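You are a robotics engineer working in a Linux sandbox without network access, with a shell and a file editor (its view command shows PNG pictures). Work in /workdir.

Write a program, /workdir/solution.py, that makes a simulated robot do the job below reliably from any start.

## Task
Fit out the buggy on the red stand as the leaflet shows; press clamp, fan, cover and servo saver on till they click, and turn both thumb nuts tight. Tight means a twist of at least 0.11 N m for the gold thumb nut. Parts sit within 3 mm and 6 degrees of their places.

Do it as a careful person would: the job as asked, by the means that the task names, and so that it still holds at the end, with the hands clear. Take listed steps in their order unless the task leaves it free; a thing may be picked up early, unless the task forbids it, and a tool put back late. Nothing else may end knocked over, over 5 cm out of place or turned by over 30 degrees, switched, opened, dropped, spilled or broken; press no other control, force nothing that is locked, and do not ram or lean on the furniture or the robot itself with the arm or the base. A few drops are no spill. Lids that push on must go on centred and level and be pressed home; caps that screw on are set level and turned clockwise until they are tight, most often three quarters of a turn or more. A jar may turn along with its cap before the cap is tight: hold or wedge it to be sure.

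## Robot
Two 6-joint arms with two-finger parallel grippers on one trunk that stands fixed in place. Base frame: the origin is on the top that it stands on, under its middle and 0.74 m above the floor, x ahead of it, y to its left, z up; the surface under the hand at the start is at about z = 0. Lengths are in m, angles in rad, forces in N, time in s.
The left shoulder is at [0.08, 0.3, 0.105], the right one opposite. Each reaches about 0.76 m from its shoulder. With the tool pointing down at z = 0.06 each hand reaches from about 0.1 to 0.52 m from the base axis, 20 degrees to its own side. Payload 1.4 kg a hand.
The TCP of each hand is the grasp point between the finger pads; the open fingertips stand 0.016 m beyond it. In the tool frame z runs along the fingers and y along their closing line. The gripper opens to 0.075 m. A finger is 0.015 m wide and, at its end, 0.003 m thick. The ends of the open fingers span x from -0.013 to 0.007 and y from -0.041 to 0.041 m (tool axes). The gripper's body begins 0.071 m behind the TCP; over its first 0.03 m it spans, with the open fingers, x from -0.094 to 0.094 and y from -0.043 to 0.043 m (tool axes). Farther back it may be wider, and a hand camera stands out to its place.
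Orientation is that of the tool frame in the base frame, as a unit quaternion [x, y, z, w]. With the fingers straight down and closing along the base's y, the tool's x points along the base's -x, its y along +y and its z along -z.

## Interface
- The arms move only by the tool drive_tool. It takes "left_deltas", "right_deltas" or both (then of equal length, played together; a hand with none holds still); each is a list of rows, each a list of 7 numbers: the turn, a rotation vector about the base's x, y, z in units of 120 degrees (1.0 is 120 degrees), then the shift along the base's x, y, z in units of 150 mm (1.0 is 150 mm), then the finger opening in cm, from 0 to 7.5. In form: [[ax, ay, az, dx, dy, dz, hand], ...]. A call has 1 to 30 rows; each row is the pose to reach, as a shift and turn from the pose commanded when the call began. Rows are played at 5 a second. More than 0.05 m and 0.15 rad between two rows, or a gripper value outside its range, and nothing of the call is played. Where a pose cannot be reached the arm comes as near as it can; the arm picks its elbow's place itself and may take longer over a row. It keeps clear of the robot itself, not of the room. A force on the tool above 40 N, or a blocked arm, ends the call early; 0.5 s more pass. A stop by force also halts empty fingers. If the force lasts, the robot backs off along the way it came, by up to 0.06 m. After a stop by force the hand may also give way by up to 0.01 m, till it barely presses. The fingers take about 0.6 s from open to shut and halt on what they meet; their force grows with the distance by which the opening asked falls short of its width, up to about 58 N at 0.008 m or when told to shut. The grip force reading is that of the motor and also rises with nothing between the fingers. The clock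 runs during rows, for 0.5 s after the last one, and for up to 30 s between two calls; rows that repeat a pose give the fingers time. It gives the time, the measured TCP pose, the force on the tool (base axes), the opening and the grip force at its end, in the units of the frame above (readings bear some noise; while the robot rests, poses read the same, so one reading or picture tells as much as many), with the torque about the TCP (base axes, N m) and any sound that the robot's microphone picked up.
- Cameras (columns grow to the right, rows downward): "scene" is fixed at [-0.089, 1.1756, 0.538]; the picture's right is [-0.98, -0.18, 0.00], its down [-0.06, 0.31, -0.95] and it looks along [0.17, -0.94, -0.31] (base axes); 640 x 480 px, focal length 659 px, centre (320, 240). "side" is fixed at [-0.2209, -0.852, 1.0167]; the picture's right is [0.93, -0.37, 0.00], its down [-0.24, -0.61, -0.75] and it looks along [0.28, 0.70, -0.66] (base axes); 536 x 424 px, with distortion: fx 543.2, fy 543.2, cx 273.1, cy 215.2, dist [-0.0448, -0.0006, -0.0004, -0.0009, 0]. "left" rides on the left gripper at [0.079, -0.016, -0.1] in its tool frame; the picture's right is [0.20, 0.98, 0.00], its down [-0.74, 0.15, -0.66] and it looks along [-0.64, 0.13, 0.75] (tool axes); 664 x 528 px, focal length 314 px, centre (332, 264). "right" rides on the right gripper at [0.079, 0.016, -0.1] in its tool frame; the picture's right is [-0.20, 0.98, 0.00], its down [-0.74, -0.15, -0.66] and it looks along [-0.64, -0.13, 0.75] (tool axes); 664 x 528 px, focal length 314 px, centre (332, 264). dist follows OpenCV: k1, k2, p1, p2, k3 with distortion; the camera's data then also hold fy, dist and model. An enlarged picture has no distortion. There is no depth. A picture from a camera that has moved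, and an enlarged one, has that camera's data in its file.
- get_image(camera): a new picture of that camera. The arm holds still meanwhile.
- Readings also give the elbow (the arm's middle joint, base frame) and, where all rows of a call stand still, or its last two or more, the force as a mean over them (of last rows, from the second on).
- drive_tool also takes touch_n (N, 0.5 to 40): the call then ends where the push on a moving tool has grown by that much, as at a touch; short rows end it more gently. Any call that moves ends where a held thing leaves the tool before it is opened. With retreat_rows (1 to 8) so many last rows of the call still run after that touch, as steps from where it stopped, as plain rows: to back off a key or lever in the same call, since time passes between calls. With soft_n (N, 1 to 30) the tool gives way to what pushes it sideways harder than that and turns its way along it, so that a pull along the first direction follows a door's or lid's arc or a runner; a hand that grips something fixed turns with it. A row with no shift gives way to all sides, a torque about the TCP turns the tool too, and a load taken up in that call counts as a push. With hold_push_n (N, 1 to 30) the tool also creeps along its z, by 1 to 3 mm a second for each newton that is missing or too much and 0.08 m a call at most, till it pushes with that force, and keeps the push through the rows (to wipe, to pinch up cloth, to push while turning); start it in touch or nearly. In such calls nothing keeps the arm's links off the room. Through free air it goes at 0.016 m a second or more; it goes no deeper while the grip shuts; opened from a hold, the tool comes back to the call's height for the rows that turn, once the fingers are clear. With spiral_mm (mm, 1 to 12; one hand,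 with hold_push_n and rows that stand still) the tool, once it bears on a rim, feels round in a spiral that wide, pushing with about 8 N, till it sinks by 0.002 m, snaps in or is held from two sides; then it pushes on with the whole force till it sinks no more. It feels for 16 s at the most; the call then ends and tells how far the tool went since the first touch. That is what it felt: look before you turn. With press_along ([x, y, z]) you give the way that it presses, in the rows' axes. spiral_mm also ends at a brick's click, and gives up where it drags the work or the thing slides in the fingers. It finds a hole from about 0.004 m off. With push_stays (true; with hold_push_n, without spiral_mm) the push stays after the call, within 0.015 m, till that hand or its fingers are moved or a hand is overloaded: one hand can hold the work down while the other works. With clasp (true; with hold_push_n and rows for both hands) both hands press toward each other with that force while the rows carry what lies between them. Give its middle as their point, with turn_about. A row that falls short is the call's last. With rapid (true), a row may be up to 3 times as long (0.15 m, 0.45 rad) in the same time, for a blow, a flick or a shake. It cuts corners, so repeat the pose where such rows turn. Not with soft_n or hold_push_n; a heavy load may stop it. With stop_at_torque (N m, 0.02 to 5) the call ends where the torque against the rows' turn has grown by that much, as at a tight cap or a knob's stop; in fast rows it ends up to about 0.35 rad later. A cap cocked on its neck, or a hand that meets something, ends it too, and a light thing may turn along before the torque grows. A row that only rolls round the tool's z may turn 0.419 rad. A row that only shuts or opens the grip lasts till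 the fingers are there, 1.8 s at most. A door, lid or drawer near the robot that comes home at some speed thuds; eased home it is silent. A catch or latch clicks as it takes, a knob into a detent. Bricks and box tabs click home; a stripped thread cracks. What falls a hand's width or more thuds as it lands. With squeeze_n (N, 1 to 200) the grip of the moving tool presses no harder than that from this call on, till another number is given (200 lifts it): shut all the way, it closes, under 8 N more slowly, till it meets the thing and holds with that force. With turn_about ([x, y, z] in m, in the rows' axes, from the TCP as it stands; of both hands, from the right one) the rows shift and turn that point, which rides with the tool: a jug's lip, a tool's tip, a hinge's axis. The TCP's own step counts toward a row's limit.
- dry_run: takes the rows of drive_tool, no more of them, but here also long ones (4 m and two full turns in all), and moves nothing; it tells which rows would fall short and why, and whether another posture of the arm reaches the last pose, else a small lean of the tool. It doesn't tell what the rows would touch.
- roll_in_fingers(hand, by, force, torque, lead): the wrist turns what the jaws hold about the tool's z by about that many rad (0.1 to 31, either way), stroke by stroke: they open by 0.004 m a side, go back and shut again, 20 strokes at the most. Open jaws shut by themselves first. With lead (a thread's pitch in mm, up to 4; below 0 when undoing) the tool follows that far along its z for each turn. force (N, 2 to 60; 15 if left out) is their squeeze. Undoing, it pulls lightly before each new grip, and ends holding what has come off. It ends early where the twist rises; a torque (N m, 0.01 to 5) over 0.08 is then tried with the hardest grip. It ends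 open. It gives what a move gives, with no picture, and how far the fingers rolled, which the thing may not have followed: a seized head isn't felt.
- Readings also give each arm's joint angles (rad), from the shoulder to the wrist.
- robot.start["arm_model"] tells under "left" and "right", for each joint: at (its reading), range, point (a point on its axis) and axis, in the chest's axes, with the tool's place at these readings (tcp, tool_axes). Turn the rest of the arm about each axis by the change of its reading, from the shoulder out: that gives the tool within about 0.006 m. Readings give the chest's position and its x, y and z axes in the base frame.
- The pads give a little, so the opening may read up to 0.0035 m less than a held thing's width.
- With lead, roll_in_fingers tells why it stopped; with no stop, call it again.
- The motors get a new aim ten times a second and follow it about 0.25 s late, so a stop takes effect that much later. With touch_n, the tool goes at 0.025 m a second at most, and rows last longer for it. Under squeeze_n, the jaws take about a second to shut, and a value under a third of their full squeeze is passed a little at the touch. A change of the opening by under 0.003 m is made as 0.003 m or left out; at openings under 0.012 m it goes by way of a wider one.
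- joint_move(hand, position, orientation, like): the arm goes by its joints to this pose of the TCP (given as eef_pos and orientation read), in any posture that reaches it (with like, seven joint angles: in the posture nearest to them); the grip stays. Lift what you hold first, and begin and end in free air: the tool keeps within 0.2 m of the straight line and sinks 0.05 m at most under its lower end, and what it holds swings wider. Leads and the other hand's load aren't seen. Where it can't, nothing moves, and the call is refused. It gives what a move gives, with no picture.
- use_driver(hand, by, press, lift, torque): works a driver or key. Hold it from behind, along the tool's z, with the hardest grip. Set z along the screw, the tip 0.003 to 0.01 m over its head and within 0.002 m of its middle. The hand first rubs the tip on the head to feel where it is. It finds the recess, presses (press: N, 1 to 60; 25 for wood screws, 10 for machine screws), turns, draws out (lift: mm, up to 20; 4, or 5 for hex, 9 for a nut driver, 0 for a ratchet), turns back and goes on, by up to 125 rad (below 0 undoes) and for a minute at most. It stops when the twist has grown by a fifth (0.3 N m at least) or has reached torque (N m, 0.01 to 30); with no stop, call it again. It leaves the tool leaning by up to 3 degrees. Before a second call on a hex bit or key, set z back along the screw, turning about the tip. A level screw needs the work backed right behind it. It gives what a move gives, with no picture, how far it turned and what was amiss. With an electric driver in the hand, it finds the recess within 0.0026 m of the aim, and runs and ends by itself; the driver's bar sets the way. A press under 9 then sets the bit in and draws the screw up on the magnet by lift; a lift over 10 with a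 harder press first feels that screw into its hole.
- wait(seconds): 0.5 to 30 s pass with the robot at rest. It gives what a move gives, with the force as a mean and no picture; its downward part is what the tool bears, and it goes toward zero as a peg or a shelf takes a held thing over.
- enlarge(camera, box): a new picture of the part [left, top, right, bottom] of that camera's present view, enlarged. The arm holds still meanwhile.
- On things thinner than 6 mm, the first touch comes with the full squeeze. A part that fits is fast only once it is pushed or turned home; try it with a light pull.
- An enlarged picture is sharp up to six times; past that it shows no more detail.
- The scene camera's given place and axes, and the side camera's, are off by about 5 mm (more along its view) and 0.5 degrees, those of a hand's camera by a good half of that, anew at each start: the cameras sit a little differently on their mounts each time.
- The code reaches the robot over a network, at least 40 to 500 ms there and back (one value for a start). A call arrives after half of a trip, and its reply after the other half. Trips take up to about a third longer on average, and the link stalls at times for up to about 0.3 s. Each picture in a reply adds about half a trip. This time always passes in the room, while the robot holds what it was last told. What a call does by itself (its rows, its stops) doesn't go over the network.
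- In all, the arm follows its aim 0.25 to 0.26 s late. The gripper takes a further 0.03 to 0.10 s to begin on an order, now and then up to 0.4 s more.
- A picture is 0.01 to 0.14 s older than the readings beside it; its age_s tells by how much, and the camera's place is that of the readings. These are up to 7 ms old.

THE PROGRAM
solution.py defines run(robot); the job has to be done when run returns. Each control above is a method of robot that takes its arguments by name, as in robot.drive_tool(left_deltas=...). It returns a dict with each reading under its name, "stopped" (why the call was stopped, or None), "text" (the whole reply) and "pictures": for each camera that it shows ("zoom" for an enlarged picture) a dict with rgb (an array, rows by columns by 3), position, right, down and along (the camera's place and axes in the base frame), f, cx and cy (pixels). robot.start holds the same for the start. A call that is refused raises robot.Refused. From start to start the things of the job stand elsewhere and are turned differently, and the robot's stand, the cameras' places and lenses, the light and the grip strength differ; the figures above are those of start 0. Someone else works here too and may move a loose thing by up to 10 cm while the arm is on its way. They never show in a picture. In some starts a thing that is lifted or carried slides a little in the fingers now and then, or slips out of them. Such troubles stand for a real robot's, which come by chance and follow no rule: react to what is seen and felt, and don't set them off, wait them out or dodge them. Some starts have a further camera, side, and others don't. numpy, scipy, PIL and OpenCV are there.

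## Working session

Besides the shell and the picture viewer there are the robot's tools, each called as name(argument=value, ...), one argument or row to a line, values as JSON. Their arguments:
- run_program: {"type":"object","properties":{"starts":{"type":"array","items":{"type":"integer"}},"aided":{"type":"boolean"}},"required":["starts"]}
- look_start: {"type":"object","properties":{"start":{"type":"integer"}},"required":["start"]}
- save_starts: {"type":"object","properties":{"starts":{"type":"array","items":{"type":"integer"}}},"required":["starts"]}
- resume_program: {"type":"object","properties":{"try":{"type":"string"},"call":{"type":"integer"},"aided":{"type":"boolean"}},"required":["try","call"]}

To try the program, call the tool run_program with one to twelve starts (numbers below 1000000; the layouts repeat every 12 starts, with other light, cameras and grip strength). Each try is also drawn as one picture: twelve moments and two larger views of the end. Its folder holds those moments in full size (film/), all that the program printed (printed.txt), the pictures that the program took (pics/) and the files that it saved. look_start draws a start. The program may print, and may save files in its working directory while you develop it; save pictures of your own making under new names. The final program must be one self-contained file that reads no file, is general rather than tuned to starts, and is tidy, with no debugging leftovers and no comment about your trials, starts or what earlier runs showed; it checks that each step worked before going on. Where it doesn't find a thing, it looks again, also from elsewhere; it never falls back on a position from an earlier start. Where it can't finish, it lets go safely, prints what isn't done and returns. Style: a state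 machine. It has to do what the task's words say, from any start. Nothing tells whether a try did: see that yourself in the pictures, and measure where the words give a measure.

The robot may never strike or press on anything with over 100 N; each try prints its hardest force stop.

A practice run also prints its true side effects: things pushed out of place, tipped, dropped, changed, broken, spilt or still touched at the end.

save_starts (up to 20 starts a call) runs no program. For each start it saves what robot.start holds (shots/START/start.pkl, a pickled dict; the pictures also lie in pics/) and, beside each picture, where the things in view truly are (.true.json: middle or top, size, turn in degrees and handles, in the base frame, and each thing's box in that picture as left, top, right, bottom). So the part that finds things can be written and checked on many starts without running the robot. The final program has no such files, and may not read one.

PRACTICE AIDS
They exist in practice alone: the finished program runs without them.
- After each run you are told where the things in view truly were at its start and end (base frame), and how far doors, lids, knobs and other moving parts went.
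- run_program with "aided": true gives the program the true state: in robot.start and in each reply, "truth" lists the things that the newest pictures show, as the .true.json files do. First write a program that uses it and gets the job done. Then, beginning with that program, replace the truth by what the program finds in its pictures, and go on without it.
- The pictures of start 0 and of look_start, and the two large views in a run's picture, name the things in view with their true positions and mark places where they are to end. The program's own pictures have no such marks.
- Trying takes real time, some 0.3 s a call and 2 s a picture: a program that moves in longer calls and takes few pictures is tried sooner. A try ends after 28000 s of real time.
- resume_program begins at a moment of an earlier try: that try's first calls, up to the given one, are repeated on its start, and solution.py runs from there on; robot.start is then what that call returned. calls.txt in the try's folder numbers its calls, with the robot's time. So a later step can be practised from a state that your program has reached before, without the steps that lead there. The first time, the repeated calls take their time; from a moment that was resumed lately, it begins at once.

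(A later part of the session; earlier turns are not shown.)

```bash
cd /workdir; sed -n 120,153p runs/050_start111/out.txt | grep -v -E "cand|part motor 0\.[0-3]" | cut -c1-160; echo ...; sed -n 372,415p runs/050_start111/out.txt | cut -c1-160
```

```text
103 514s part fan 0.9 262 [0.69 0 0.06] [-0.06 -0.11 2.14]
103 516s part fan 0.31 318 [-0.03 -0.04 -0.15] [0.02 0.05 -2.94]
103 517s part fan 0.31 268 [-0.05 -0.35 0.02] [-0 0.01 1.05]
103 517s identified 0.84 fan
103 517s guess speed controller 0.54 [5.0 110.4]
106 526s buggy left 0.42 305 [3.5 0.56 -0.31 4.9 -15.3 7.0]
106 533s part pack 0.94 41 [-54.7 -49.0 0.15] [0.02 -0.02 -7.2]
106 536s part pack 0.13 115 [-20.2 -6.3 -0.09] [-0 0 1.15]
106 538s part speed controller 0.12 98 [4.9 3.3 0.36] [-0.01 0.02 -6.6]
106 539s part speed controller 0.12 34 [0.8 1.28 -0.05] [-0 -0 -0.59]
106 542s part pack 0.15 174 [27.4 8.7 0.13] [0.02 -0.01 -11.0]
106 545s part pack 0.19 165 [-12.0 -7.9 0.04] [-0 -0 0.98]
106 545s identified 0.5 pack
106 545s guess clamp 0.53 [281.6 -190.0]
110 552s buggy right 0.8 54 [3.1 0.94 1.35 1.97 -7.6 -4.7]
110 554s part clamp 0.9 328 [1.3 -0.24 1.95] [0.21 -0.17 -9.3]
110 555s part clamp 0.32 469 [-0.98 -2.86 -0.3] [-0.1 0.05 -13.1]
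110 556s part clamp 0.35 453 [-3.7 1.91 -0.74] [0.12 0.03 -11.9]
110 556s part clamp 0.19 451 [-4.3 0.79 0.66] [-0.04 0.01 11.9]
110 558s part clamp 0.16 432 [-0.79 -2.15 0.06] [-0.13 -0.02 -17.3]
...
365 1004s aside 0.7 [-225.0 -185.0 0]
368 1012s load strap 0.97 417 [-0.48 0.01 -0.25] [0.02 0.91 -0.2]
368 1012s share [0.6 0.7 0.7 0.7 0.7]
372 1015s put down [1.81 -1.14 0.51 -0.6 -0.63 0.18] [-1.7 -0.7 1.9]
379 1027s buggy left 0.78 768 [1.26 0.39 -0.3 -0.08 -4.8 1.73]
379 1028s part speed controller 0.49 773 [1.68 -0.44 0.31] [0.24 -0 0.46]
379 1028s    cand speed_controller 0.69 0.49 773 TURNED [-1.15 -0.03] 90
379 1028s part speed controller 0.89 776 [1.55 -0.13 -0.32] [0.05 0.08 0.33]
379 1028s    cand speed_controller 0.69 0.89 776 TRUE [-1.02 0.12] 0
379 1028s part speed controller 0.89 772 [1.87 0.61 -0.33] [0.04 0.05 -3.5]
379 1028s    cand speed_controller 0.69 0.89 772 TRUE [-1.04 0.14] 0
379 1028s part speed controller 0.38 508 [-0.85 1.87 0.52] [-0.2 0.1 0.18]
379 1028s    cand speed_controller 0.6 0.38 508 TURNED [-2.11 0.95] 90
379 1029s part speed controller 0.48 765 [-0.49 -0.18 0.41] [0.17 0.01 -18.3]
379 1029s    cand speed_controller 0.57 0.48 765 TURNED [-1.28 -0.04] 89
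379 1029s part speed controller 0.48 773 [0.06 0.03 -0.02] [-0.12 0.12 0.13]
379 1029s identified 0.74 speed controller
380 1030s CHECKPOINT choose 2
380 1035s MOVE speed controller left 3.0 0 > 0.55 0 [125.0 40.0 0] 0 tip [-11.0 0 9.0] w 34.0
382 1039s part speed controller 0.21 411 [1.24 -7.9 0.12] [-0.01 0.01 -0.32]
382 1039s TROUBLE the speed controller is not where it was
386 1043s buggy left 0.44 290 [3.1 -1.35 5.0 -1.99 19.6 27.5]
386 1044s part speed controller 0.42 773 [0.34 -0.19 0.38] [-0.03 0.11 -0.24]
386 1044s    cand speed_controller 0.72 0.42 773 TURNED [-0.05 -1.16] 90
386 1044s part speed controller 0.84 777 [0.6 -0.61 -0.4] [-0.02 0.11 -0.38]
386 1044s    cand speed_controller 0.71 0.84 777 TRUE [0.09 -1.26] 0
386 1044s part speed controller 0.84 776 [0.22 -0.28 -0.45] [0.01 0.25 -0.76]
386 1044s    cand speed_controller 0.71 0.84 776 TRUE [0.15 -1.3] 0
386 1044s part speed controller 0.42 774 [0.04 -0.72 0.04] [0.01 0.29 -3.1]
386 1045s    cand speed_controller 0.6 0.42 774 TURNED [0.11 -1.29] 90
386 1045s part speed controller 0.35 199 [3.4 -0.46 -0.02] [0.02 -0.1 -0.73]
386 1045s    cand speed_controller 0.59 0.35 199 FALSE
386 1045s part speed controller 0.84 776 [1.12 -1.41 -0.42] [0.02 0.25 -0.13]
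386 1045s    cand speed_controller 0.55 0.84 776 TRUE [0.12 -1.28] 0
386 1045s part speed controller 0.42 773 [-0.09 -0.04 0.15] [-0.03 0.27 -0.57]
386 1045s identified 0.71 speed controller
387 1047s CHECKPOINT choose 2
387 1050s MOVE speed controller left 3.8 0 > 0.55 0 [150.0 215.0 0] 0 tip [-11.0 0 5.0] w 34.0
389 1054s part speed controller 0.19 433 [3.8 -5.5 0.37] [-0.11 0.02 1.58]
389 1054s TROUBLE the speed controller is not where it was
393 1058s buggy left 0.76 571 [0.39 0.05 -0.96 2.85 -12.5 -3.0]
393 1059s part speed controller 0.93 740 [0.1 1.81 -1.46] [0.02 0.07 -0.64]
393 1059s    cand speed_controller 0.75 0.93 740 TRUE [-1.27 0.22] 0
393 1059s part speed controller 0.42 889 [0.12 1.59 -0.89] [0.24 -0.03 -0.02]
```

```bash
cd /workdir; awk 'NR>640 && NR<900' runs/050_start111/out.txt | grep -E "MOVE|rake |raked|TROUBLE|truth pack|cand pack.*TRUE|aside" | cut -c1-160; cat src/s8_sighting.py | sed -n 118,198p
```

```text
670 1421s rake pack [-59.4 40.6 12.1] inf
670 1431s MOVE thumb nut left 1.24 12.0 > 0.18 12.0 [-200.0 -110.0 0] 0 tip [0 0 4.0] w 20.0
688 1482s rake pack [-59.4 40.6 12.1] inf
688 1489s MOVE thumb nut right 0 0 > 0 0 [-200.0 -110.0 0] 0 tip [0 0 4.0] w 20.0
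705 1525s rake pack [-59.4 40.6 12.1] inf
705 1531s MOVE thumb nut right 0 0 > 0 0 [-200.0 -110.0 0] 0 tip [0 0 4.0] w 20.0
723 1565s rake pack [-59.4 40.6 12.1] inf
723 1570s MOVE thumb nut right 0 0 > 0 0 [-200.0 -110.0 0] 0 tip [0 0 4.0] w 20.0
743 1602s rake pack [-59.4 40.6 12.1] inf
743 1608s MOVE thumb nut right 0 0 > 0 0 [-200.0 -110.0 0] 0 tip [0 0 4.0] w 20.0
760 1634s rake pack [-59.4 40.6 12.1] inf
760 1641s MOVE thumb nut right 0 0 > 0 0 [-200.0 -110.0 0] 0 tip [0 0 4.0] w 20.0
778 1671s rake pack [-59.4 40.6 12.1] inf
778 1676s MOVE thumb nut right 0 0 > 0 0 [-200.0 -110.0 0] 0 tip [0 0 4.0] w 20.0
797 1710s rake pack [-59.4 40.6 12.1] inf
797 1714s MOVE thumb nut right 0 0 > 0 0 [-200.0 -110.0 0] 0 tip [0 0 4.0] w 20.0
815 1743s TROUBLE there is no way to take the pack
831 1772s    cand pack 0.51 0.66 822 TRUE [1.06 -1.07] 0
831 1774s    cand pack 0.32 0.66 821 TRUE [1.05 -1.13] 0
832 1798s rake pack [29.1 -180.1 12.1] 11.0
832 1798s MOVE strap right 0 0 > 11.0 0 [128.2 -179.4 3.0] [-26.8 -15.5 0] tip [0 0 6.0] w 11.5
850 1823s raked [-13.4 -7.8 0] [-5.9 -2.44 -2.86 -0.59 1.22 0.29] [1.4 1 -0.2]
851 1823s raked [-26.8 -15.5 0] [-5.9 -1.46 -2.32 -0.41 1.35 0.34] [2.5 1.6 -0.3]
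852 1828s aside 0 [-200.0 -185.0 0]
864 1849s    cand pack 0.58 0.61 904 TRUE [0.81 -0.7] 0
864 1850s    cand pack 0.54 0.61 904 TRUE [0.81 -0.69] 0
864 1852s    cand pack 0.52 0.61 906 TRUE [0.8 -0.71] 0
865 1861s MOVE pack right 2.55 24.0 > 1.31 24.0 [-150.0 15.0 0] 0 tip [0 12.0 9.0] w 47.0
867 1867s    truth pack at [1 -194.0 12.0] yaw 139.0 tilt 0 | error [1.43 -0.12 -0.66] 0.27
891 1886s MOVE pack left 0.04 6.0 > 0.28 6.0 seat 0 tip [0 0 9.0] w 47.0
894 1891s    truth pack at [-151.0 15.0 12.0] yaw 140.0 tilt 0 | error [0.59 -1.54 0.02] -0.35
908 1901s    truth pack at [-37.0 0 70.0] yaw 0 tilt 2 | error [-0.76 1.09 0.12] 0.16
924 1914s    truth pack at [-35.0 0 55.0] yaw 0 tilt 0 | error [-1.44 0.53 -0.69] 0.21
925 1916s MOVE strap left 0.04 6.0 > 0.2 6.0 seat 0 tip [0 0 6.6] w 11.5
958 1946s MOVE thumb nut right 0 0 > 0.04 0 seat 0 tip [0 0 4.0] w 20.0
    view, shape, guess = sight.views[-1], part.kind.shape, inv(sight.camera) @ part.where
    others = sight.seen([thing for thing in bench.things(part) if thing[0].exact])
    middle, fits = pose(part.where[:3, :3].T, shape.middle), []

    def fitted(start, near=guess):
        return Fit([view], shape, near, covariance_in(middle, spread), others, (view.f * 0.015, 8, 5), start, shaded)

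    for yaw in (0, -6, 6, -12, 12) if search and part.kind is not NUT else (0,):
        start = guess @ middle @ flat(0, 0, 0, yaw * DEG) @ inv(middle)
        fits.append(fitted(best_shift(view, shape, start, others, view.f * search)[0] if search else start))
        if fits[-1].score > 0.8:
            break
    fit = max(fits, key=lambda fit: fit.score)
    if search and part.kind in (STRAP, PACK):
        slides = np.arange(0.007, 0.03 if fit.score > 0.85 else 0.075, 0.007)
        fits += [fitted(start, start) for start in fit.where @ flat(0, np.r_[slides, -slides])]
        fit = max(fits, key=lambda other: other.score + 0.01 * (other is fit))
    note('part', part.kind.name, fit.score, fit.points, (sight.camera @ fit.where - part.where)[:3, 3] * 1000, turn_of((sight.camera @ fit.where @ inv(part.where))[:3, :3]) / DEG); show(fit, 'p')  # DEV
    return fit


def shows_collar(bench, sight, part):
    """Whether the upper face of a nut shows the collar that belongs underneath; None where too little of it is in view."""
    view, middle, radii = sight.views[-1], part.middle + Z * 0.0052, np.arange(4.6, 8.3, 0.25)[:, None] * MM
    spokes = apply(inv(sight.camera), middle + rot(2, np.arange(24) * 15 * DEG)[:, None, :, 0] * radii)
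    others = sight.seen([thing for thing in bench.things(part) if thing[0].exact])
    pixels, depths = view.project(spokes), cast(others, unit(spokes.reshape(-1, 3)))[0].reshape(spokes.shape[:2])
    shown = ((depths > norm(spokes)) & view.inside(pixels, 2)).all(1)
    if shown.sum() < 12 or unit(sight.camera[:3, 3] - middle)[2] < 0.45:
        return None
    brightness = np.log(view.sample(pixels[shown]).sum(-1) + 30)
    bends = np.abs(brightness[:, 4:] + brightness[:, :-4] - 2 * brightness[:, 2:-2]).max(1)
    note('collar', np.percentile(bends, [25, 50, 75]))  # DEV
    return bool(np.percentile(bends, 70) > 0.2)


def turn_round(bench, sight, part, fit):
    """Checks a fitted part against the pose in which it looks the most alike; tells whether it had to be given that one."""
    kind, where, middle = part.kind, part.where, pose(p=part.kind.shape.middle)
    if kind is NUT and abs(where[2, 2]) > 0.9 and fit.score > 0.5:
        if shows_collar(bench, sight, part) == (where[2, 2] > 0):
            part.where = where @ middle @ pose(rot(0, np.pi)) @ inv(middle)
    elif kind in (MOTOR, CONTROLLER, RECEIVER, SERVO, PACK) and fit.points > 100:
        part.where = where @ middle @ flat(0, 0, 0, np.pi / kind.turns) @ inv(middle)
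        other = fit_part(bench, sight, part, TABLE_SPREAD, 0.03)
        better = other.score > fit.score + 0.08 and other.points > 0.7 * fit.points
        part.where = resting(kind, sight.camera @ other.where) if better else where
    part.where is where or note('turned round', kind.name, fit.score)  # DEV
    return part.where is not where


def fit_placed(bench, sight, part, seat):
    """Fits a part that has been let go on its seat. It may also lie on the rim, with one side or with all."""
    kind, fits = part.kind, []
    rises = [pose(turn(np.cross(side, Z) * kind.rim / (2 * side @ side)), Z * kind.rim / 2) for side in sides(kind)]
    for off in [np.eye(4), pose(p=Z * (kind.drop if kind is NUT else kind.rim))] + rises:
        part.where = seat @ off
        fits.append(fit_part(bench, sight, part, [0.002] * 3 + [0.02, 0.02, 0.06], 0.03 * bool(fits), True))
        if fits[0].score > 0.93:
            break
    fit = max(fits, key=lambda fit: fit.score + 0.03 * (fit is fits[0]))
    part.where = sight.camera @ fit.where
    return fit


def sides(kind):
    """The middles of those sides of a part that can get caught on a rim."""
    axes = {MOTOR: [X], PACK: [Y], STRAP: [Y], SAVER: [], NUT: []}.get(kind, [X, Y])
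    return [sign * axis * (kind.shape.high - kind.shape.low) / 2 for axis in axes for sign in (-1, 1)]


def is_home(kind, where, seat):
    """Whether a part lies flat on its seat."""
    off = inv(seat) @ where
    heights = apply(off, [*sides(kind), np.zeros(3)])[:, 2]
    note('home?', heights.max() * 1000, np.ptp(heights) * 1000, off[:2, 3] * 1000, yaw_of(off) / DEG)  # DEV
    return (max(heights.max(), np.ptp(heights)) < np.clip(0.6 * kind.rim, 0.0024, 0.0036) and norm(off[:2, 3]) < 0.0045
            and (kind is NUT or abs(yaw_of(off)) < 6 * DEG))


def fit_load(bench, sight):
```

```bash
cd /workdir; ls; wc -l src/*
```

```text
bak
dev
final.py
pics
runs
shots
solution.py
src
start0
      0 src/__pycache__
     17 src/devlog.py
     31 src/devtruth.py
      7 src/head.txt
    298 src/s10_finder.py
    305 src/s11_job.py
    184 src/s1_geometry.py
    199 src/s2_shapes.py
    237 src/s3_models.py
    356 src/s4_vision.py
    204 src/s5_planning.py
    292 src/s6_arm.py
    599 src/s7_grasps.py
    216 src/s8_sighting.py
    388 src/s9_handling.py
   3333 total
```

```bash
cd /workdir; cat src/s10_finder.py
```

```text
from s9_handling import *  # DEV
from devtruth import judge  # DEV

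# ----------------------------------------------------------------------------------------------------------------------
# The table: how high unknown things may stand on it
# ----------------------------------------------------------------------------------------------------------------------
CELL = 0.008


class Table:
    def __init__(self, base):
        """Till the table is seen, all ahead of the arms' feet counts as piled up, and more so towards the back."""
        grid = np.stack(np.meshgrid(np.arange(-0.16, 0.8, CELL), np.arange(-0.85, 0.9, CELL), 0, indexing='ij'), -1)[:, :, 0]
        ahead = grid[..., 0]
        self.base, self.corner, self.cells = base, grid[0, 0], apply(base, grid)
        self.heights = np.where(ahead > 0.14, np.clip(0.12 + 2.2 * (ahead - 0.47), 0.12, 0.5), 0)
        self.bare, self.beyond = np.zeros((2,) + ahead.shape, bool)
        self.shaves = np.zeros(ahead.shape, int)
        reach = np.min([norm((grid - arm_base(hand))[..., :2]) for hand in HANDS], 0)
        self.within_reach = self.cells[(ahead > -0.05) & (reach < 0.62)]

    def clutter(self):
        solid = np.where(self.heights < 0.025, ndimage.grey_opening(self.heights, (3, 3)), self.heights)
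        return Relief(self.corner, CELL, solid), self.base

    def lower(self, cells, heights):
        self.heights[cells] = np.minimum(self.heights[cells], heights)
        vars(self).pop('clutter', None)

    def carve(self, record):
        """Nothing stands where the line of sight to bare wood passes."""
        wood = cv2.erode(np.uint8(record.colours & colour_bit('wood') > 0), np.ones((5, 5)))
        _, labels, sizes, _ = cv2.connectedComponentsWithStats(wood)
        wood = (sizes[labels, cv2.CC_STAT_AREA] > 1200) & (labels > 0)
        seen, up = np.float32(apply(inv(record.camera), self.cells)), np.float32(record.camera[2, :3])
        self.bare |= record.pick(wood, record.project(seen), False)
        cells, levels = self.heights > 0, np.arange(0, record.camera[2, 3], CELL, dtype=np.float32)
        free = record.pick(wood, record.project(seen[cells, None] + levels[:, None] * up), False)
        self.lower(cells, np.where(free, levels, np.inf).min(1))

    def trim(self):
        """Nothing stands beyond the table's edges."""
        patches = ndimage.label(self.bare)[0]
        top = patches == np.bincount(patches[self.bare]).argmax()
        ends = [np.nonzero(top.sum(axis) > 5)[0][[0, -1]] for axis in (1, 0)]
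        self.beyond[:] = True
        self.beyond[tuple(slice(first + 2, last - 1) for first, last in ends)] = False
        self.lower(self.beyond, 0)

    def lean_back(self):
        """The wall that seems to stand behind the buggy is the leaflet's easel, which leans back by 30 degrees."""
        deep = ndimage.binary_opening(self.heights > 0.1, np.ones((10, 1)))
        fronts, columns = deep.argmax(0), np.arange(deep.shape[1])
        middle = (np.abs(self.cells[fronts, columns, 1]) < 0.13) & deep.any(0)
        if middle.sum() > 20:
            line = np.polyval(stats.siegelslopes(fronts[middle], columns[middle]), columns)
            runs = ndimage.label(ndimage.binary_closing(deep.any(0) & (fronts > line - 2.5), np.ones(8)))[0]
            depth = (np.arange(len(deep))[:, None] - line) * CELL
            easel = (runs == np.median(runs[middle])) & (runs > 0) & (depth > -2 * CELL)
            self.lower(easel, np.clip(0.02 + 1.8 * depth[easel], 0.015, 0.3))

    def shave(self, point):
        """Takes the clutter round a point to be a little smaller than it seems, as it always is by some unknown amount."""
        near = (norm((self.cells - point)[..., :2]) < 0.15) & (self.shaves < 2)
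        self.shaves += near
        self.lower(near, ndimage.grey_erosion(self.heights, (3, 3))[near])

    def is_off(self, points):
        """Whether points lie beyond the table's edges."""
        index = (apply(inv(self.base), points) - self.corner)[..., :2] / CELL
        return ndimage.map_coordinates(np.uint8(self.beyond), np.moveaxis(index, -1, 0), order=0, mode='nearest') > 0

    def backdrop(self, record):
        """Marks what shows beyond the table's edges, where no wood can be seen round a part."""
        pixels = np.stack(np.meshgrid(*[np.arange(0, size, 4) + 1.5 for size in record.size]), -1)
        rays = record.rays(pixels) @ record.camera[:3, :3].T
        off = self.is_off(record.camera[:3, 3] + rays * record.camera[2, 3] / np.maximum(-rays[..., 2:], 0.01))
        off = cv2.resize(np.uint8(off), record.size.tolist(), interpolation=cv2.INTER_NEAREST)
        record.colours = record.colours | off * (record.colours > 0) * np.int32(colour_bit('backdrop'))

    def account_for(self, shape, where, margin):
        """A known thing is no clutter."""
        local = apply(inv(where), self.cells + Z * apply(where, shape.middle)[2])
        cells = norm(np.maximum(np.maximum(shape.low - local, local - shape.high), 0)) < margin
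        self.bare |= cells
        self.lower(cells, 0)

    def depth_in(self, cells, points):
        """How far some marked cells reach round some points."""
        index = (apply(inv(self.base), points) - self.corner)[:, :2].T / CELL
        return ndimage.map_coordinates(ndimage.distance_transform_edt(ndimage.binary_closing(cells)), index, order=1) * CELL


# ----------------------------------------------------------------------------------------------------------------------
# Finding the buggy and the parts
# ----------------------------------------------------------------------------------------------------------------------
SMALL_LENS = Lens(LENS[2] / 3, LENS[:2] / 3, np.int32(LENS[:2] / 1.5))
KIT_RANGE, PROOF = 0.46, 0.38


@functools.cache
def buggy_marks():
    """Points of each of the buggy's telling colours that show from above."""
    points, normals, colours = BUGGY.surface(10 * MM)
    eye, random = 10 * Z, np.random.default_rng(0)
    shown = (normals[:, 2] > 0.7) & (BUGGY.cast(eye, unit(points - eye).T)[0] * (norm(points - eye) - 0.001) < 1)
    return {name: np.float32(random.choice(points[shown & (colours == COLOUR_NAMES.index(name))], 30))
            for name in ('blue', 'stand', 'black', 'plate')}


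def buggy_guess(record, cells, random):
    """The pose on the table at which a picture shows all the buggy's colours best, after its score."""
    gaps = {name: cv2.distanceTransform(np.uint8(record.colours & colour_bit(name) == 0), cv2.DIST_L2, 3).clip(0, 999)
            for name in buggy_marks()}
    places = np.c_[random.choice(cells, 40000)[:, :2], random.uniform(0, 2 * np.pi, 40000)]
    for leeway in (0.05, 0.035, 0.02, 0.012, 0.012):
        local, scores = np.float32(inv(record.camera) @ flat(places[:, 0], places[:, 1], 0, places[:, 2])), 1
        for name, marks in buggy_marks().items():
            nearness = np.where(record.colours > 0, np.exp(-(gaps[name] / (leeway * record.f)) ** 2), 0.3)
            scores = scores * record.pick(nearness, record.project(apply(local, marks)), 0.3).mean(1)
        best = places[np.argsort(-scores)[:150]]
        places = (best[:, None] + random.normal(size=(150, 40, 3)) * leeway * np.array([0.25, 0.25, 2.5])).reshape(-1, 3)
    return scores.max(), flat(*best[0, :2], 0, best[0, 2])


def find_buggy(bench):
    """Looks down on one stretch of the table after another; gives an arm that has seen the buggy, and the buggy's pose."""
    stretches = (0.3, 0.15), (0.3, 0.35), (0.3, 0), (0.42, 0.2), (0.2, 0.5)
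    for (ahead, aside), arm in itertools.product(stretches, bench.arms.values()):
        target = np.array([ahead, aside * SIDE[arm.hand], 0])
        patch = bench.table.within_reach[norm(bench.table.within_reach - target) < 0.2][::7]
        _, able, q = best_view(bench, [arm], patch, np.ones(len(patch)), [0.34, 0.38], [60, 70, 80], 0.05)
        if able:
            bench.travel(arm, q, OPEN)
            sight = arm.look()
            record = Record(sight.views[0], sight.camera, bench.screens(sight.camera, sight.views[0], arm, sight.q))
            score, where = buggy_guess(record, bench.table.within_reach, bench.random)
            note('buggy guess', arm.hand, score, where[:2, 3] * 1000, yaw_of(where) / DEG)  # DEV
            if score > 0.14:
                return arm, where
    raise Trouble('the buggy is not to be seen')


def under_buggy(points):
    return (np.abs(points[..., :2]) < BUGGY.high[:2] + 0.02).all(-1)


@functools.cache
def patterns(kind, fallen):
    """One pattern for each way that a part can lie. Unless it has fallen it is upright; only the clamp may also be on its end."""
    rests = kind.rests if fallen else kind.rests[:1 + (kind is CLAMP)]
    return [Pattern(kind.shape, rest, kind.turns) for k, rest in enumerate(rests)
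            if not ((rest @ kind.alike)[:, 2, :3] @ rests[:k, 2, :3].T > 0.99).any()]


def clearness(camera, lens, screened, points):
    """How well points show in a picture, from 0 to 1."""
    seen = apply(inv(camera), points)
    steepness = (camera[2, 3] - points[:, 2]) / norm(seen)
    return (1 - lens.pick(screened, lens.project(seen), 1)) * np.clip(2.4 - 4 * norm(seen), 0, 1) * (0.6 + 0.4 * steepness)


def best_view(bench, arms, points, worth, distances, elevations, margin=0.03):
    """The arm and the posture from which the most of some points show, and the worth of those that do."""
    targets, choices = bench.random.choice(points, 200, p=worth / worth.sum()), [(0, 0, None, None)]
    for arm in arms:
        for q in free_views(bench, arm, targets, distances, elevations, margin, 60):
            camera = arm.tool(q) @ arm.mount
            gain = worth @ clearness(camera, SMALL_LENS, bench.screens(camera, SMALL_LENS, arm, q), points)
            choices.append((gain / (4 + joint_span(q - arm.q)), gain, arm, q))
    return max(choices, key=lambda choice: choice[0])[1:]


class Finder:
    """Looks over the table for the parts that are not accounted for."""

    def __init__(self, bench):
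        self.bench, cells = bench, bench.table.within_reach
        self.cells = cells[(norm(cells) < KIT_RANGE) & (BUGGY.distance(cells.T) > 0.005)]
        self.fallen = set()
        self.forget()

    def patterns(self, kind):
        return patterns(kind, kind in self.fallen)

    def forget(self, near=None):
        """Begins anew, as things have moved; they are looked for first near a given point."""
        self.records, self.inspected, self.looks = [], [], np.zeros(len(self.cells))
        self.interest = np.ones(len(self.cells))
        if near is not None:
            self.interest = 0.3 + 8 * np.exp(-(norm(self.cells - near * (1, 1, 0)) / 0.12) ** 2)

    def missing(self):
        return [kind for kind in KIT if sum(part.kind is kind for part in self.bench.parts) < len(kind.seats)]

    def record(self, sight, view):
        screened = self.bench.screens(sight.camera, view, sight.arm, sight.q)
        record = Record(view, sight.camera, cv2.dilate(screened, np.ones((5, 5))))
        self.bench.table.backdrop(record)
        return record

    def trim(self):
        self.bench.table.trim()
        self.bench.table.lean_back()
        on_table = ~self.bench.table.is_off(self.cells)
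        self.cells, self.looks, self.interest = self.cells[on_table], self.looks[on_table], self.interest[on_table]
        for record in self.records:
            self.bench.table.backdrop(record)

    def keep(self, sight):
        record = self.record(sight, sight.views[0])
        self.records.append(record)
        self.looks += clearness(record.camera, record, np.uint8(record.colours == 0), self.cells + Z * 0.006)
        self.bench.table.carve(record)

    def visit(self, arm, q, detail=None):
        self.bench.travel(arm, q, OPEN)
        sight = arm.look([None] if detail is None else [None, zoom_on(arm, detail)])
        fit_buggy(self.bench, sight)
        self.keep(sight)
        return sight

    def explore(self, least, enough=1.8):
        """Takes the view that shows the most of what has been seen the least; tells whether there was one worth taking."""
        worth = self.interest * np.maximum(1 - self.looks / enough, 0) ** 2
        worth *= np.where(under_buggy(self.cells), 5, 1)
        if not worth.any():
            return False
        gain, arm, q = best_view(self.bench, self.bench.arms.values(), self.cells[worth > 0] + Z * 0.006, worth[worth > 0],
                                 [0.2, 0.26, 0.33, 0.42], [15, 22, 30, 45, 60, 75, 88])
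        note('explore', gain, worth.sum())  # DEV
        if gain > least:
            self.visit(arm, q)
        return gain > least

    def has_room(self, kind, where):
        """Whether a part could lie there, for all that is known."""
        things, middle = self.bench.fixtures() + [part.thing for part in self.bench.parts], apply(where, kind.shape.middle)
        return (distance_to(things, apply(where, skin(kind)[::3])).min() > -0.004
                and all(norm((part.middle - middle) * (1, 1, 0.5)) > 0.014 for part in self.bench.parts))

    def guesses(self):
        """Where the missing parts seem to lie, the clearest first: score, kind and pose."""
        taken = [part.thing for part in self.bench.parts] + self.bench.fixtures()
        cells = self.cells[distance_to(taken, self.cells + Z * 0.004) > 0.003]
        found = [(score, kind, where) for kind in self.missing() for pattern in self.patterns(kind)
                 for score, where in pattern.best(pattern.likely(cells, self.records), self.records, 5)]
        return sorted(found, key=lambda guess: -guess[0])

    def follow_up(self, least, tries, proof):
        """Has a close look at each guess that is clear enough, unless that spot has had its tries."""
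        before = list(self.inspected)
        for score, kind, where in self.guesses():
            middle = apply(where, kind.shape.middle)
            had, fresh = [sum(norm(middle - spot) < 0.015 for spot in spots) for spots in (before, self.inspected[len(before):])]
            if score > least and kind in self.missing() and had < tries and not fresh and self.has_room(kind, where):
                self.inspected.append(middle)
                note('guess', kind.name, score, middle[:2] * 1000)  # DEV
                self.inspect(kind, where, proof)

    def inspect(self, kind, where, proof=PROOF):
        """Looks closely at a spot where a part may lie, and adds what lies there to the bench if that is clear enough.

        Less than the full proof will do only under the buggy, where a part never shows as a whole.
        """
        points = apply(where, skin(kind))[::5]
        distances = np.array([0.15, 0.19, 0.24]) + kind.shape.radius / 2
        _, arm, q = best_view(self.bench, self.bench.arms.values(), points, np.ones(len(points)), distances, [15, 25, 35, 50, 65])
        if arm:
            score, part = self.identify(self.visit(arm, q, corners_round(kind, where, 0.025)), Part(kind, where))
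            note('identified', score, part and part.kind.name)  # DEV
            if part and score > (proof if under_buggy(part.middle) else PROOF):
                self.bench.parts.append(part)
                self.bench.table.account_for(*part.thing, 0.012 + 0.5 * part.kind.shape.high[2])

    def identify(self, sight, guess):
        """The missing part that a close view shows best near a guess, after its score."""
        records = [self.record(sight, sight.views[-1])]
        fallen = guess.kind in self.fallen
        near = self.cells[norm(self.cells - guess.middle * (1, 1, 0)) < 0.012 + guess.kind.shape.radius / 6 + 0.02 * fallen]
        found = sorted([(score, kind, where) for kind in self.missing() for pattern in self.patterns(kind)
                        for score, where in pattern.best(near, records, 1) if self.has_room(kind, where)], key=lambda f: -f[0])
        found = [f for f in found[:14 if fallen else 6] if f[0] > max(0.2, 0.7 * found[0][0])]
        pattern = max(self.patterns(guess.kind), key=lambda pattern: pattern.rest[2, :3] @ guess.where[2, :3])
        place = np.r_[guess.middle[:2], yaw_of(guess.where @ inv(pattern.rest))]
        best = 0, None, None
        for score, kind, where in found + [(pattern.scores(place[None], records)[0], guess.kind, guess.where)]:
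            part = Part(kind, where)
            if np.sqrt(score) > best[0]:
                fit = fit_part(self.bench, sight, part, [0.004, 0.004, 0.001, 0.006, 0.006, 0.15], 0.015)
                part.where = resting(kind, sight.camera @ fit.where)
                judge(part, score, fit)  # DEV
                proof = np.sqrt(score) * fit.score * min(1, fit.points / 60) * (0.92 if fallen and where[2, 2] < 0.9 else 1)
                best = max(best, (proof, part, fit), key=lambda choice: choice[0])
        if best[0] > 0.18:
            turn_round(self.bench, sight, *best[1:])
        return best[:2]
```

```bash
cd /workdir; cat src/s11_job.py
```

```text
from s10_finder import *  # DEV
import devlog  # DEV

# ----------------------------------------------------------------------------------------------------------------------
# The job, as a state machine: each state is a method that returns the next one
# ----------------------------------------------------------------------------------------------------------------------
STEPS = [(kind, seat) for kind in KIT for seat in kind.seats]
MOST_SETBACKS, MOST_CALLS, MOST_RAKINGS = 10, 2600, 8
MISHAPS = (Trouble, ArithmeticError, LookupError, ValueError)


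class Job:
    def __init__(self, link):
        self.link, self.bench = link, Bench({hand: Arm(link, hand) for hand in HANDS})
        self.step, self.setbacks, self.rakings, self.clicks = 0, 0, 0, 0
        self.finder, self.rounds, self.wanted, self.raked_from, self.placed = None, 0, [MOTOR], [], False
        self.part, self.hand, self.holds, self.stuck, self.pushed, self.trouble, self.unsurveyed = [None] * 7

    def run(self, state):
        while state:
            state = self.attempt(state)

    def attempt(self, state):
        try:
            return state()
        except MISHAPS as trouble:
            note('TROUBLE', trouble if isinstance(trouble, Trouble) else __import__('traceback').format_exc())  # DEV
            self.link.tell(f'setback, as {trouble}')
            self.trouble, self.setbacks = trouble, self.setbacks + 1
            self.unsurveyed = state if state in (self.locate, self.survey) else None
            return self.recover if self.setbacks <= MOST_SETBACKS and self.link.calls < MOST_CALLS else self.give_up

    def loose(self, kind):
        return [part for part in self.bench.parts if part.kind is kind and part.seat is None]

    def fitted(self, kind):
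        return sum(part.kind is kind and part.seat is not None for part in self.bench.parts)

    def options(self, part, seat=None):
        """Each arm's grasps of a part where it lies, or on a seat."""
        return [Options(self.bench.planned_space(arm, part), part.kind, part.where if seat is None else seat, seat is not None)
                for arm in self.bench.arms.values()]

    def seat_options(self, part):
        return self.options(part, self.bench.buggy @ part.kind.seats[self.fitted(part.kind)])

    # Getting to know the bench

    def locate(self):
        """Finds the buggy, and by it where each hand truly is."""
        bench = self.bench
        bench.table, bench.buggy = Table(np.eye(4)), None
        for arm in bench.arms.values():
            arm.unlearn()
        first, buggy = find_buggy(bench)
        for arm in bench.arms.values():
            arm.origin = inv(buggy)
        bench.table, bench.buggy = Table(inv(buggy)), np.eye(4)
        sights = list(calibrate(bench, first, 5))
        bench.other(first).origin, bench.table = first.base, Table(first.base)
        note('base off', step_of(devlog.LINK.chassis @ first.base) * 1000)  # DEV
        self.finder = Finder(bench)
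        for sight in itertools.chain(sights, calibrate(bench, bench.other(first), 5)):
            self.finder.keep(sight)
        bench.table.account_for(BUGGY, np.eye(4), 0.02)
        return self.survey

    def relocate(self):
        """Looks how the buggy sits on its stand, once it seems to have been shoved."""
        self.trouble = None
        for arm in self.bench.arms.values():
            if follow_buggy(self.bench, arm):
                break
        return self.choose

    def survey(self):
        """Looks all over the table."""
        for _ in range(16):
            if not self.finder.explore(60):
                break
        self.finder.trim()
        return self.search

    def search(self):
        """Follows up what the pictures suggest, and takes more of them while parts are missing."""
        self.finder.follow_up(max(0.35 - 0.04 * self.rounds, 0.15), 1 + self.rounds // 2, max(PROOF - 0.04 * self.rounds, 0.18))
        note('missing', [kind.name for kind in self.finder.missing()])  # DEV
        if not set(self.finder.missing()) & set(KIT if self.rounds < 4 and self.step == 0 else self.wanted):
            self.rounds = 0
            if not self.finder.missing():
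                self.finder.forget()
            return self.choose
        self.rounds += 1
        if self.rounds > 10:
            self.trouble = Trouble('not all parts can be found')
            return self.give_up
        for _ in range(3):
            self.finder.explore(0, 1 + 0.8 * self.rounds)
        return self.search

    # Choosing what to do next

    def choose(self):
        """Goes for the next part of the leaflet. The nuts have to be within the fingers' reach while the strap is still loose."""
        if self.step == len(STEPS):
            return self.finish
        if isinstance(self.trouble, Shoved):
            return self.relocate
        kind = STEPS[self.step][0]
        self.wanted = [NUT, STRAP] if kind is STRAP else [kind]
        if set(self.wanted) & set(self.finder.missing()):
            return self.search
        for part in sum(map(self.loose, self.wanted), [])[:None if kind is STRAP else 1]:
            self.part, self.hand, picks = part, None, self.options(part)
            bearable = WORST_HOLD + 4 * (len(part.rests) > 1) + 0.25 * len(self.raked_from)
            hard = min(cheapest(pick.costs, pick.hold)[0] for pick in picks) > bearable
            if hard and part.kind is not STRAP and not self.fitted(STRAP) and self.rakings < MOST_RAKINGS:
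                self.stuck, self.wanted = part, self.wanted + [STRAP]
                return self.free if self.loose(STRAP) else self.search
        move = next_move(self.bench, part, picks, self.seat_options(part))[1]
        if move is None:
            self.bench.table.shave(part.middle)
            self.rakings -= 1
            raise Trouble(f'there is no way to take the {kind.name}')
        return self.begin(part, move)

    def free(self):
        """Goes for the strap to rake a part into the open, or first for a neighbour that is in the way of that."""
        stuck, strap = self.stuck, self.loose(STRAP)[0]
        self.rakings += 1
        cost, move = rake_move(self.bench, stuck, self.raked_from, strap, self.options(strap))
        note('rake', stuck.kind.name, stuck.middle * 1000, cost)  # DEV
        if cost > HARD_RAKING:
            gaps = {part: distance_to([part.thing], apply(stuck.where, skin(stuck.kind)), 0.1).min()
                    for part in self.bench.parts if part.seat is None and part not in (stuck, strap)}
            for part in sorted((part for part in gaps if gaps[part] < 0.09), key=gaps.get):
                clearing_cost, clearing = staged_move(self.bench, part, first_holds(part, self.options(part)),
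                                                      self.seat_options(part), [stuck.middle])
                if clearing_cost < cost:
                    return self.begin(part, clearing)
        if move is None:
            self.rakings = MOST_RAKINGS
            return self.choose
        return self.begin(strap, move)

    def begin(self, part, move):
        self.part, self.holds, self.hand = part, move, Hand(self.bench, move[0].arm)
        part.detours = 0 if isinstance(move[1], Sweep) or move[1].seated else part.detours + 1
        first, last = self.holds  # DEV
        note('MOVE', part.kind.name, first.arm.hand, first.cost, np.arccos(min(1, -first.tool[2, 2])) / DEG, '>', last.cost, np.arccos(min(1, -last.tool[2, 2])) / DEG, 'seat' if getattr(last, 'seated', 0) else last.where[:3, 3] * 1000, getattr(last, 'shift', 0) * 1000, 'tip', apply(first.grasp, TIP) * 1000, 'w', first.width * 1000)  # DEV
        return self.take

    # Moving and fitting parts

    def take(self):
        self.hand.grab(self.part, self.holds[0])
        self.hand.lift(self.holds[0])
        goal = self.holds[1]
        return self.rake if isinstance(goal, Sweep) else self.seat if goal.seated else self.put_down

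    def put_down(self):
        self.hand.put_down(self.holds[1])
        return self.follow if self.pushed else self.choose

    def rake(self):
        sweep = self.holds[1]
        self.hand.go(shifted(sweep.tool, sweep.loaded_way[-1]))
        self.pushed, start = sweep.pushed, sweep.pushed.middle
        self.hand.rake(sweep)
        self.raked_from += [start, start + sweep.shift]
        return self.set_aside

    def set_aside(self):
        """Finds a free place for what the hand holds."""
        space, away = self.bench.planned_space(self.hand.arm, self.part), [self.pushed.middle] if self.pushed else []
        move = staged_move(self.bench, self.part, [(space, self.holds[0])], self.seat_options(self.part), away)[1]
        if move is None:
            raise Trouble(f'there is no free place for the {self.part.kind.name}')
        self.holds = move
        note('aside', move[1].cost, move[1].where[:3, 3] * 1000)  # DEV
        return self.put_down

    def follow(self):
        """Looks where a part has been pushed to."""
        part, self.pushed = self.pushed, None
        self.look_for(part)
        return self.choose

    def look_for(self, part):
        self.bench.parts.remove(part)
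        self.finder.fallen.add(part.kind)
        self.finder.forget(part.middle)
        self.finder.inspect(part.kind, part.where)

    def seat(self):
        self.clicks = self.link.clicks
        self.hand.seat(self.holds[1], self.setbacks < 3)
        return self.release

    def release(self):
        hold = self.holds[1]
        self.part.where, self.placed = hold.where, True
        self.hand.leave(hold.gap, hold.open_way)
        return self.tighten if self.part.kind is NUT else self.check

    def retake(self):
        """Takes hold again of a part that has not gone home."""
        hold = copy.copy(self.holds[1])
        hold.where, hold.grasp = self.part.where, shifted(hold.grasp, Z * self.part.kind.drop)
        hold.tool = hold.where @ hold.grasp
        self.holds = hold, self.holds[1]
        try:
            self.hand.grab(self.part, hold)
        except Lost:
            return self.check
        if self.hand.comes_off():
            self.placed = False
            self.hand.carry([shifted(self.holds[1].where, offset) for offset in hold.loaded_way], 0.008)
            return self.seat
        if self.part.kind.button is not None:
            self.hand.press(self.clicks)
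        return self.release

    def tighten(self):
        arcs = {arm: turning_arc(self.bench.planned_space(arm, self.part), self.part.where) for arm in self.bench.arms.values()}
        arm = max(arcs, key=lambda arm: len(arcs[arm]) + 8 * (arm is self.hand.arm))
        self.hand = Hand(self.bench, arm)
        if len(arcs[arm]) < 5 or not self.hand.tighten(arcs[arm]):
            raise Trouble('the thumb nut does not get tight')
        return self.check

    def check(self):
        """Looks whether the part lies on its seat; where it does not seem to, looks once more from elsewhere."""
        bench, arm, part, seat = self.bench, self.hand.arm, self.part, self.holds[1].where
        clicked = part.kind.button is not None and self.link.clicks > self.clicks
        for again in (False, True):
            for q in free_views(bench, arm, [part.middle], [0.16, 0.2], [50, 65], 0.03, 1) if again else ():
                bench.travel(arm, q, OPEN)
            sight = arm.look([None, zoom_on(arm, corners_round(part.kind, seat, 0.02))])
            fit_buggy(bench, sight)
            fit = fit_placed(bench, sight, part, seat)
            versus(part, part.where)  # DEV
            home = is_home(part.kind, part.where, seat)
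            if clicked or home and fit.score > (0.5 if again else 0.7):
                part.where = part.where if home else seat
                return self.advance
        if fit.score < 0.4:
            raise Lost(f'the {part.kind.name} is not on its seat')
        raise Trouble(f'the {part.kind.name} has not gone home')

    def advance(self):
        self.link.tell(f'the {self.part.kind.name} is fitted')
        self.part.seat, self.hand, self.part, self.placed = self.holds[1].where, None, None, False
        self.step, self.setbacks, self.rakings, self.raked_from = self.step + 1, 0, 0, []
        for arm in self.bench.arms.values():
            arm.take_heart()
        return self.choose

    # Setbacks and the end

    def recover(self):
        """Gets the hand clear, lays aside what it still holds, and looks anew for a part that is lost."""
        if self.unsurveyed:
            return self.unsurveyed
        hand, part = self.hand, self.part
        if hand:
            hand.arm.failures.append(hand.arm.tool())
            if hand.arm.load and hand.grips(self.holds[0]) and not self.placed:
                hand.back_off()
                return self.set_aside
            if hand.arm.load and not self.placed:
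                part.where = resting(part.kind, hand.where)
            hand.let_go(self.holds[0].gap)
        if self.placed and not isinstance(self.trouble, Lost):
            return self.tighten if part.kind is NUT else self.retake
        self.hand, self.part, self.placed = None, None, False
        if part:
            self.look_for(part)
        return self.follow if self.pushed else self.choose

    def give_up(self):
        """Tells what is not done, and lays down what is still in the hand."""
        self.link.tell(f'giving up, as {self.trouble}; not fitted: ' + ', '.join(kind.name for kind, _ in STEPS[self.step:]))
        if self.hand:
            with contextlib.suppress(*MISHAPS):
                if self.hand.arm.load and not self.placed:
                    self.hand.back_off()
                    self.set_aside()
                    self.hand.put_down(self.holds[1])
            with contextlib.suppress(*MISHAPS):
                self.hand.let_go(self.holds[0].gap)
        return self.finish

    def finish(self):
        for arm in self.bench.arms.values():
            with contextlib.suppress(*MISHAPS):
                self.bench.park(arm)
        self.link.tell(f'{self.step} of {len(STEPS)} parts are fitted')
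        note('FINISHED')  # DEV
        return None


def run(robot):
    job = Job(Link(robot))
    job.run(job.locate)
```

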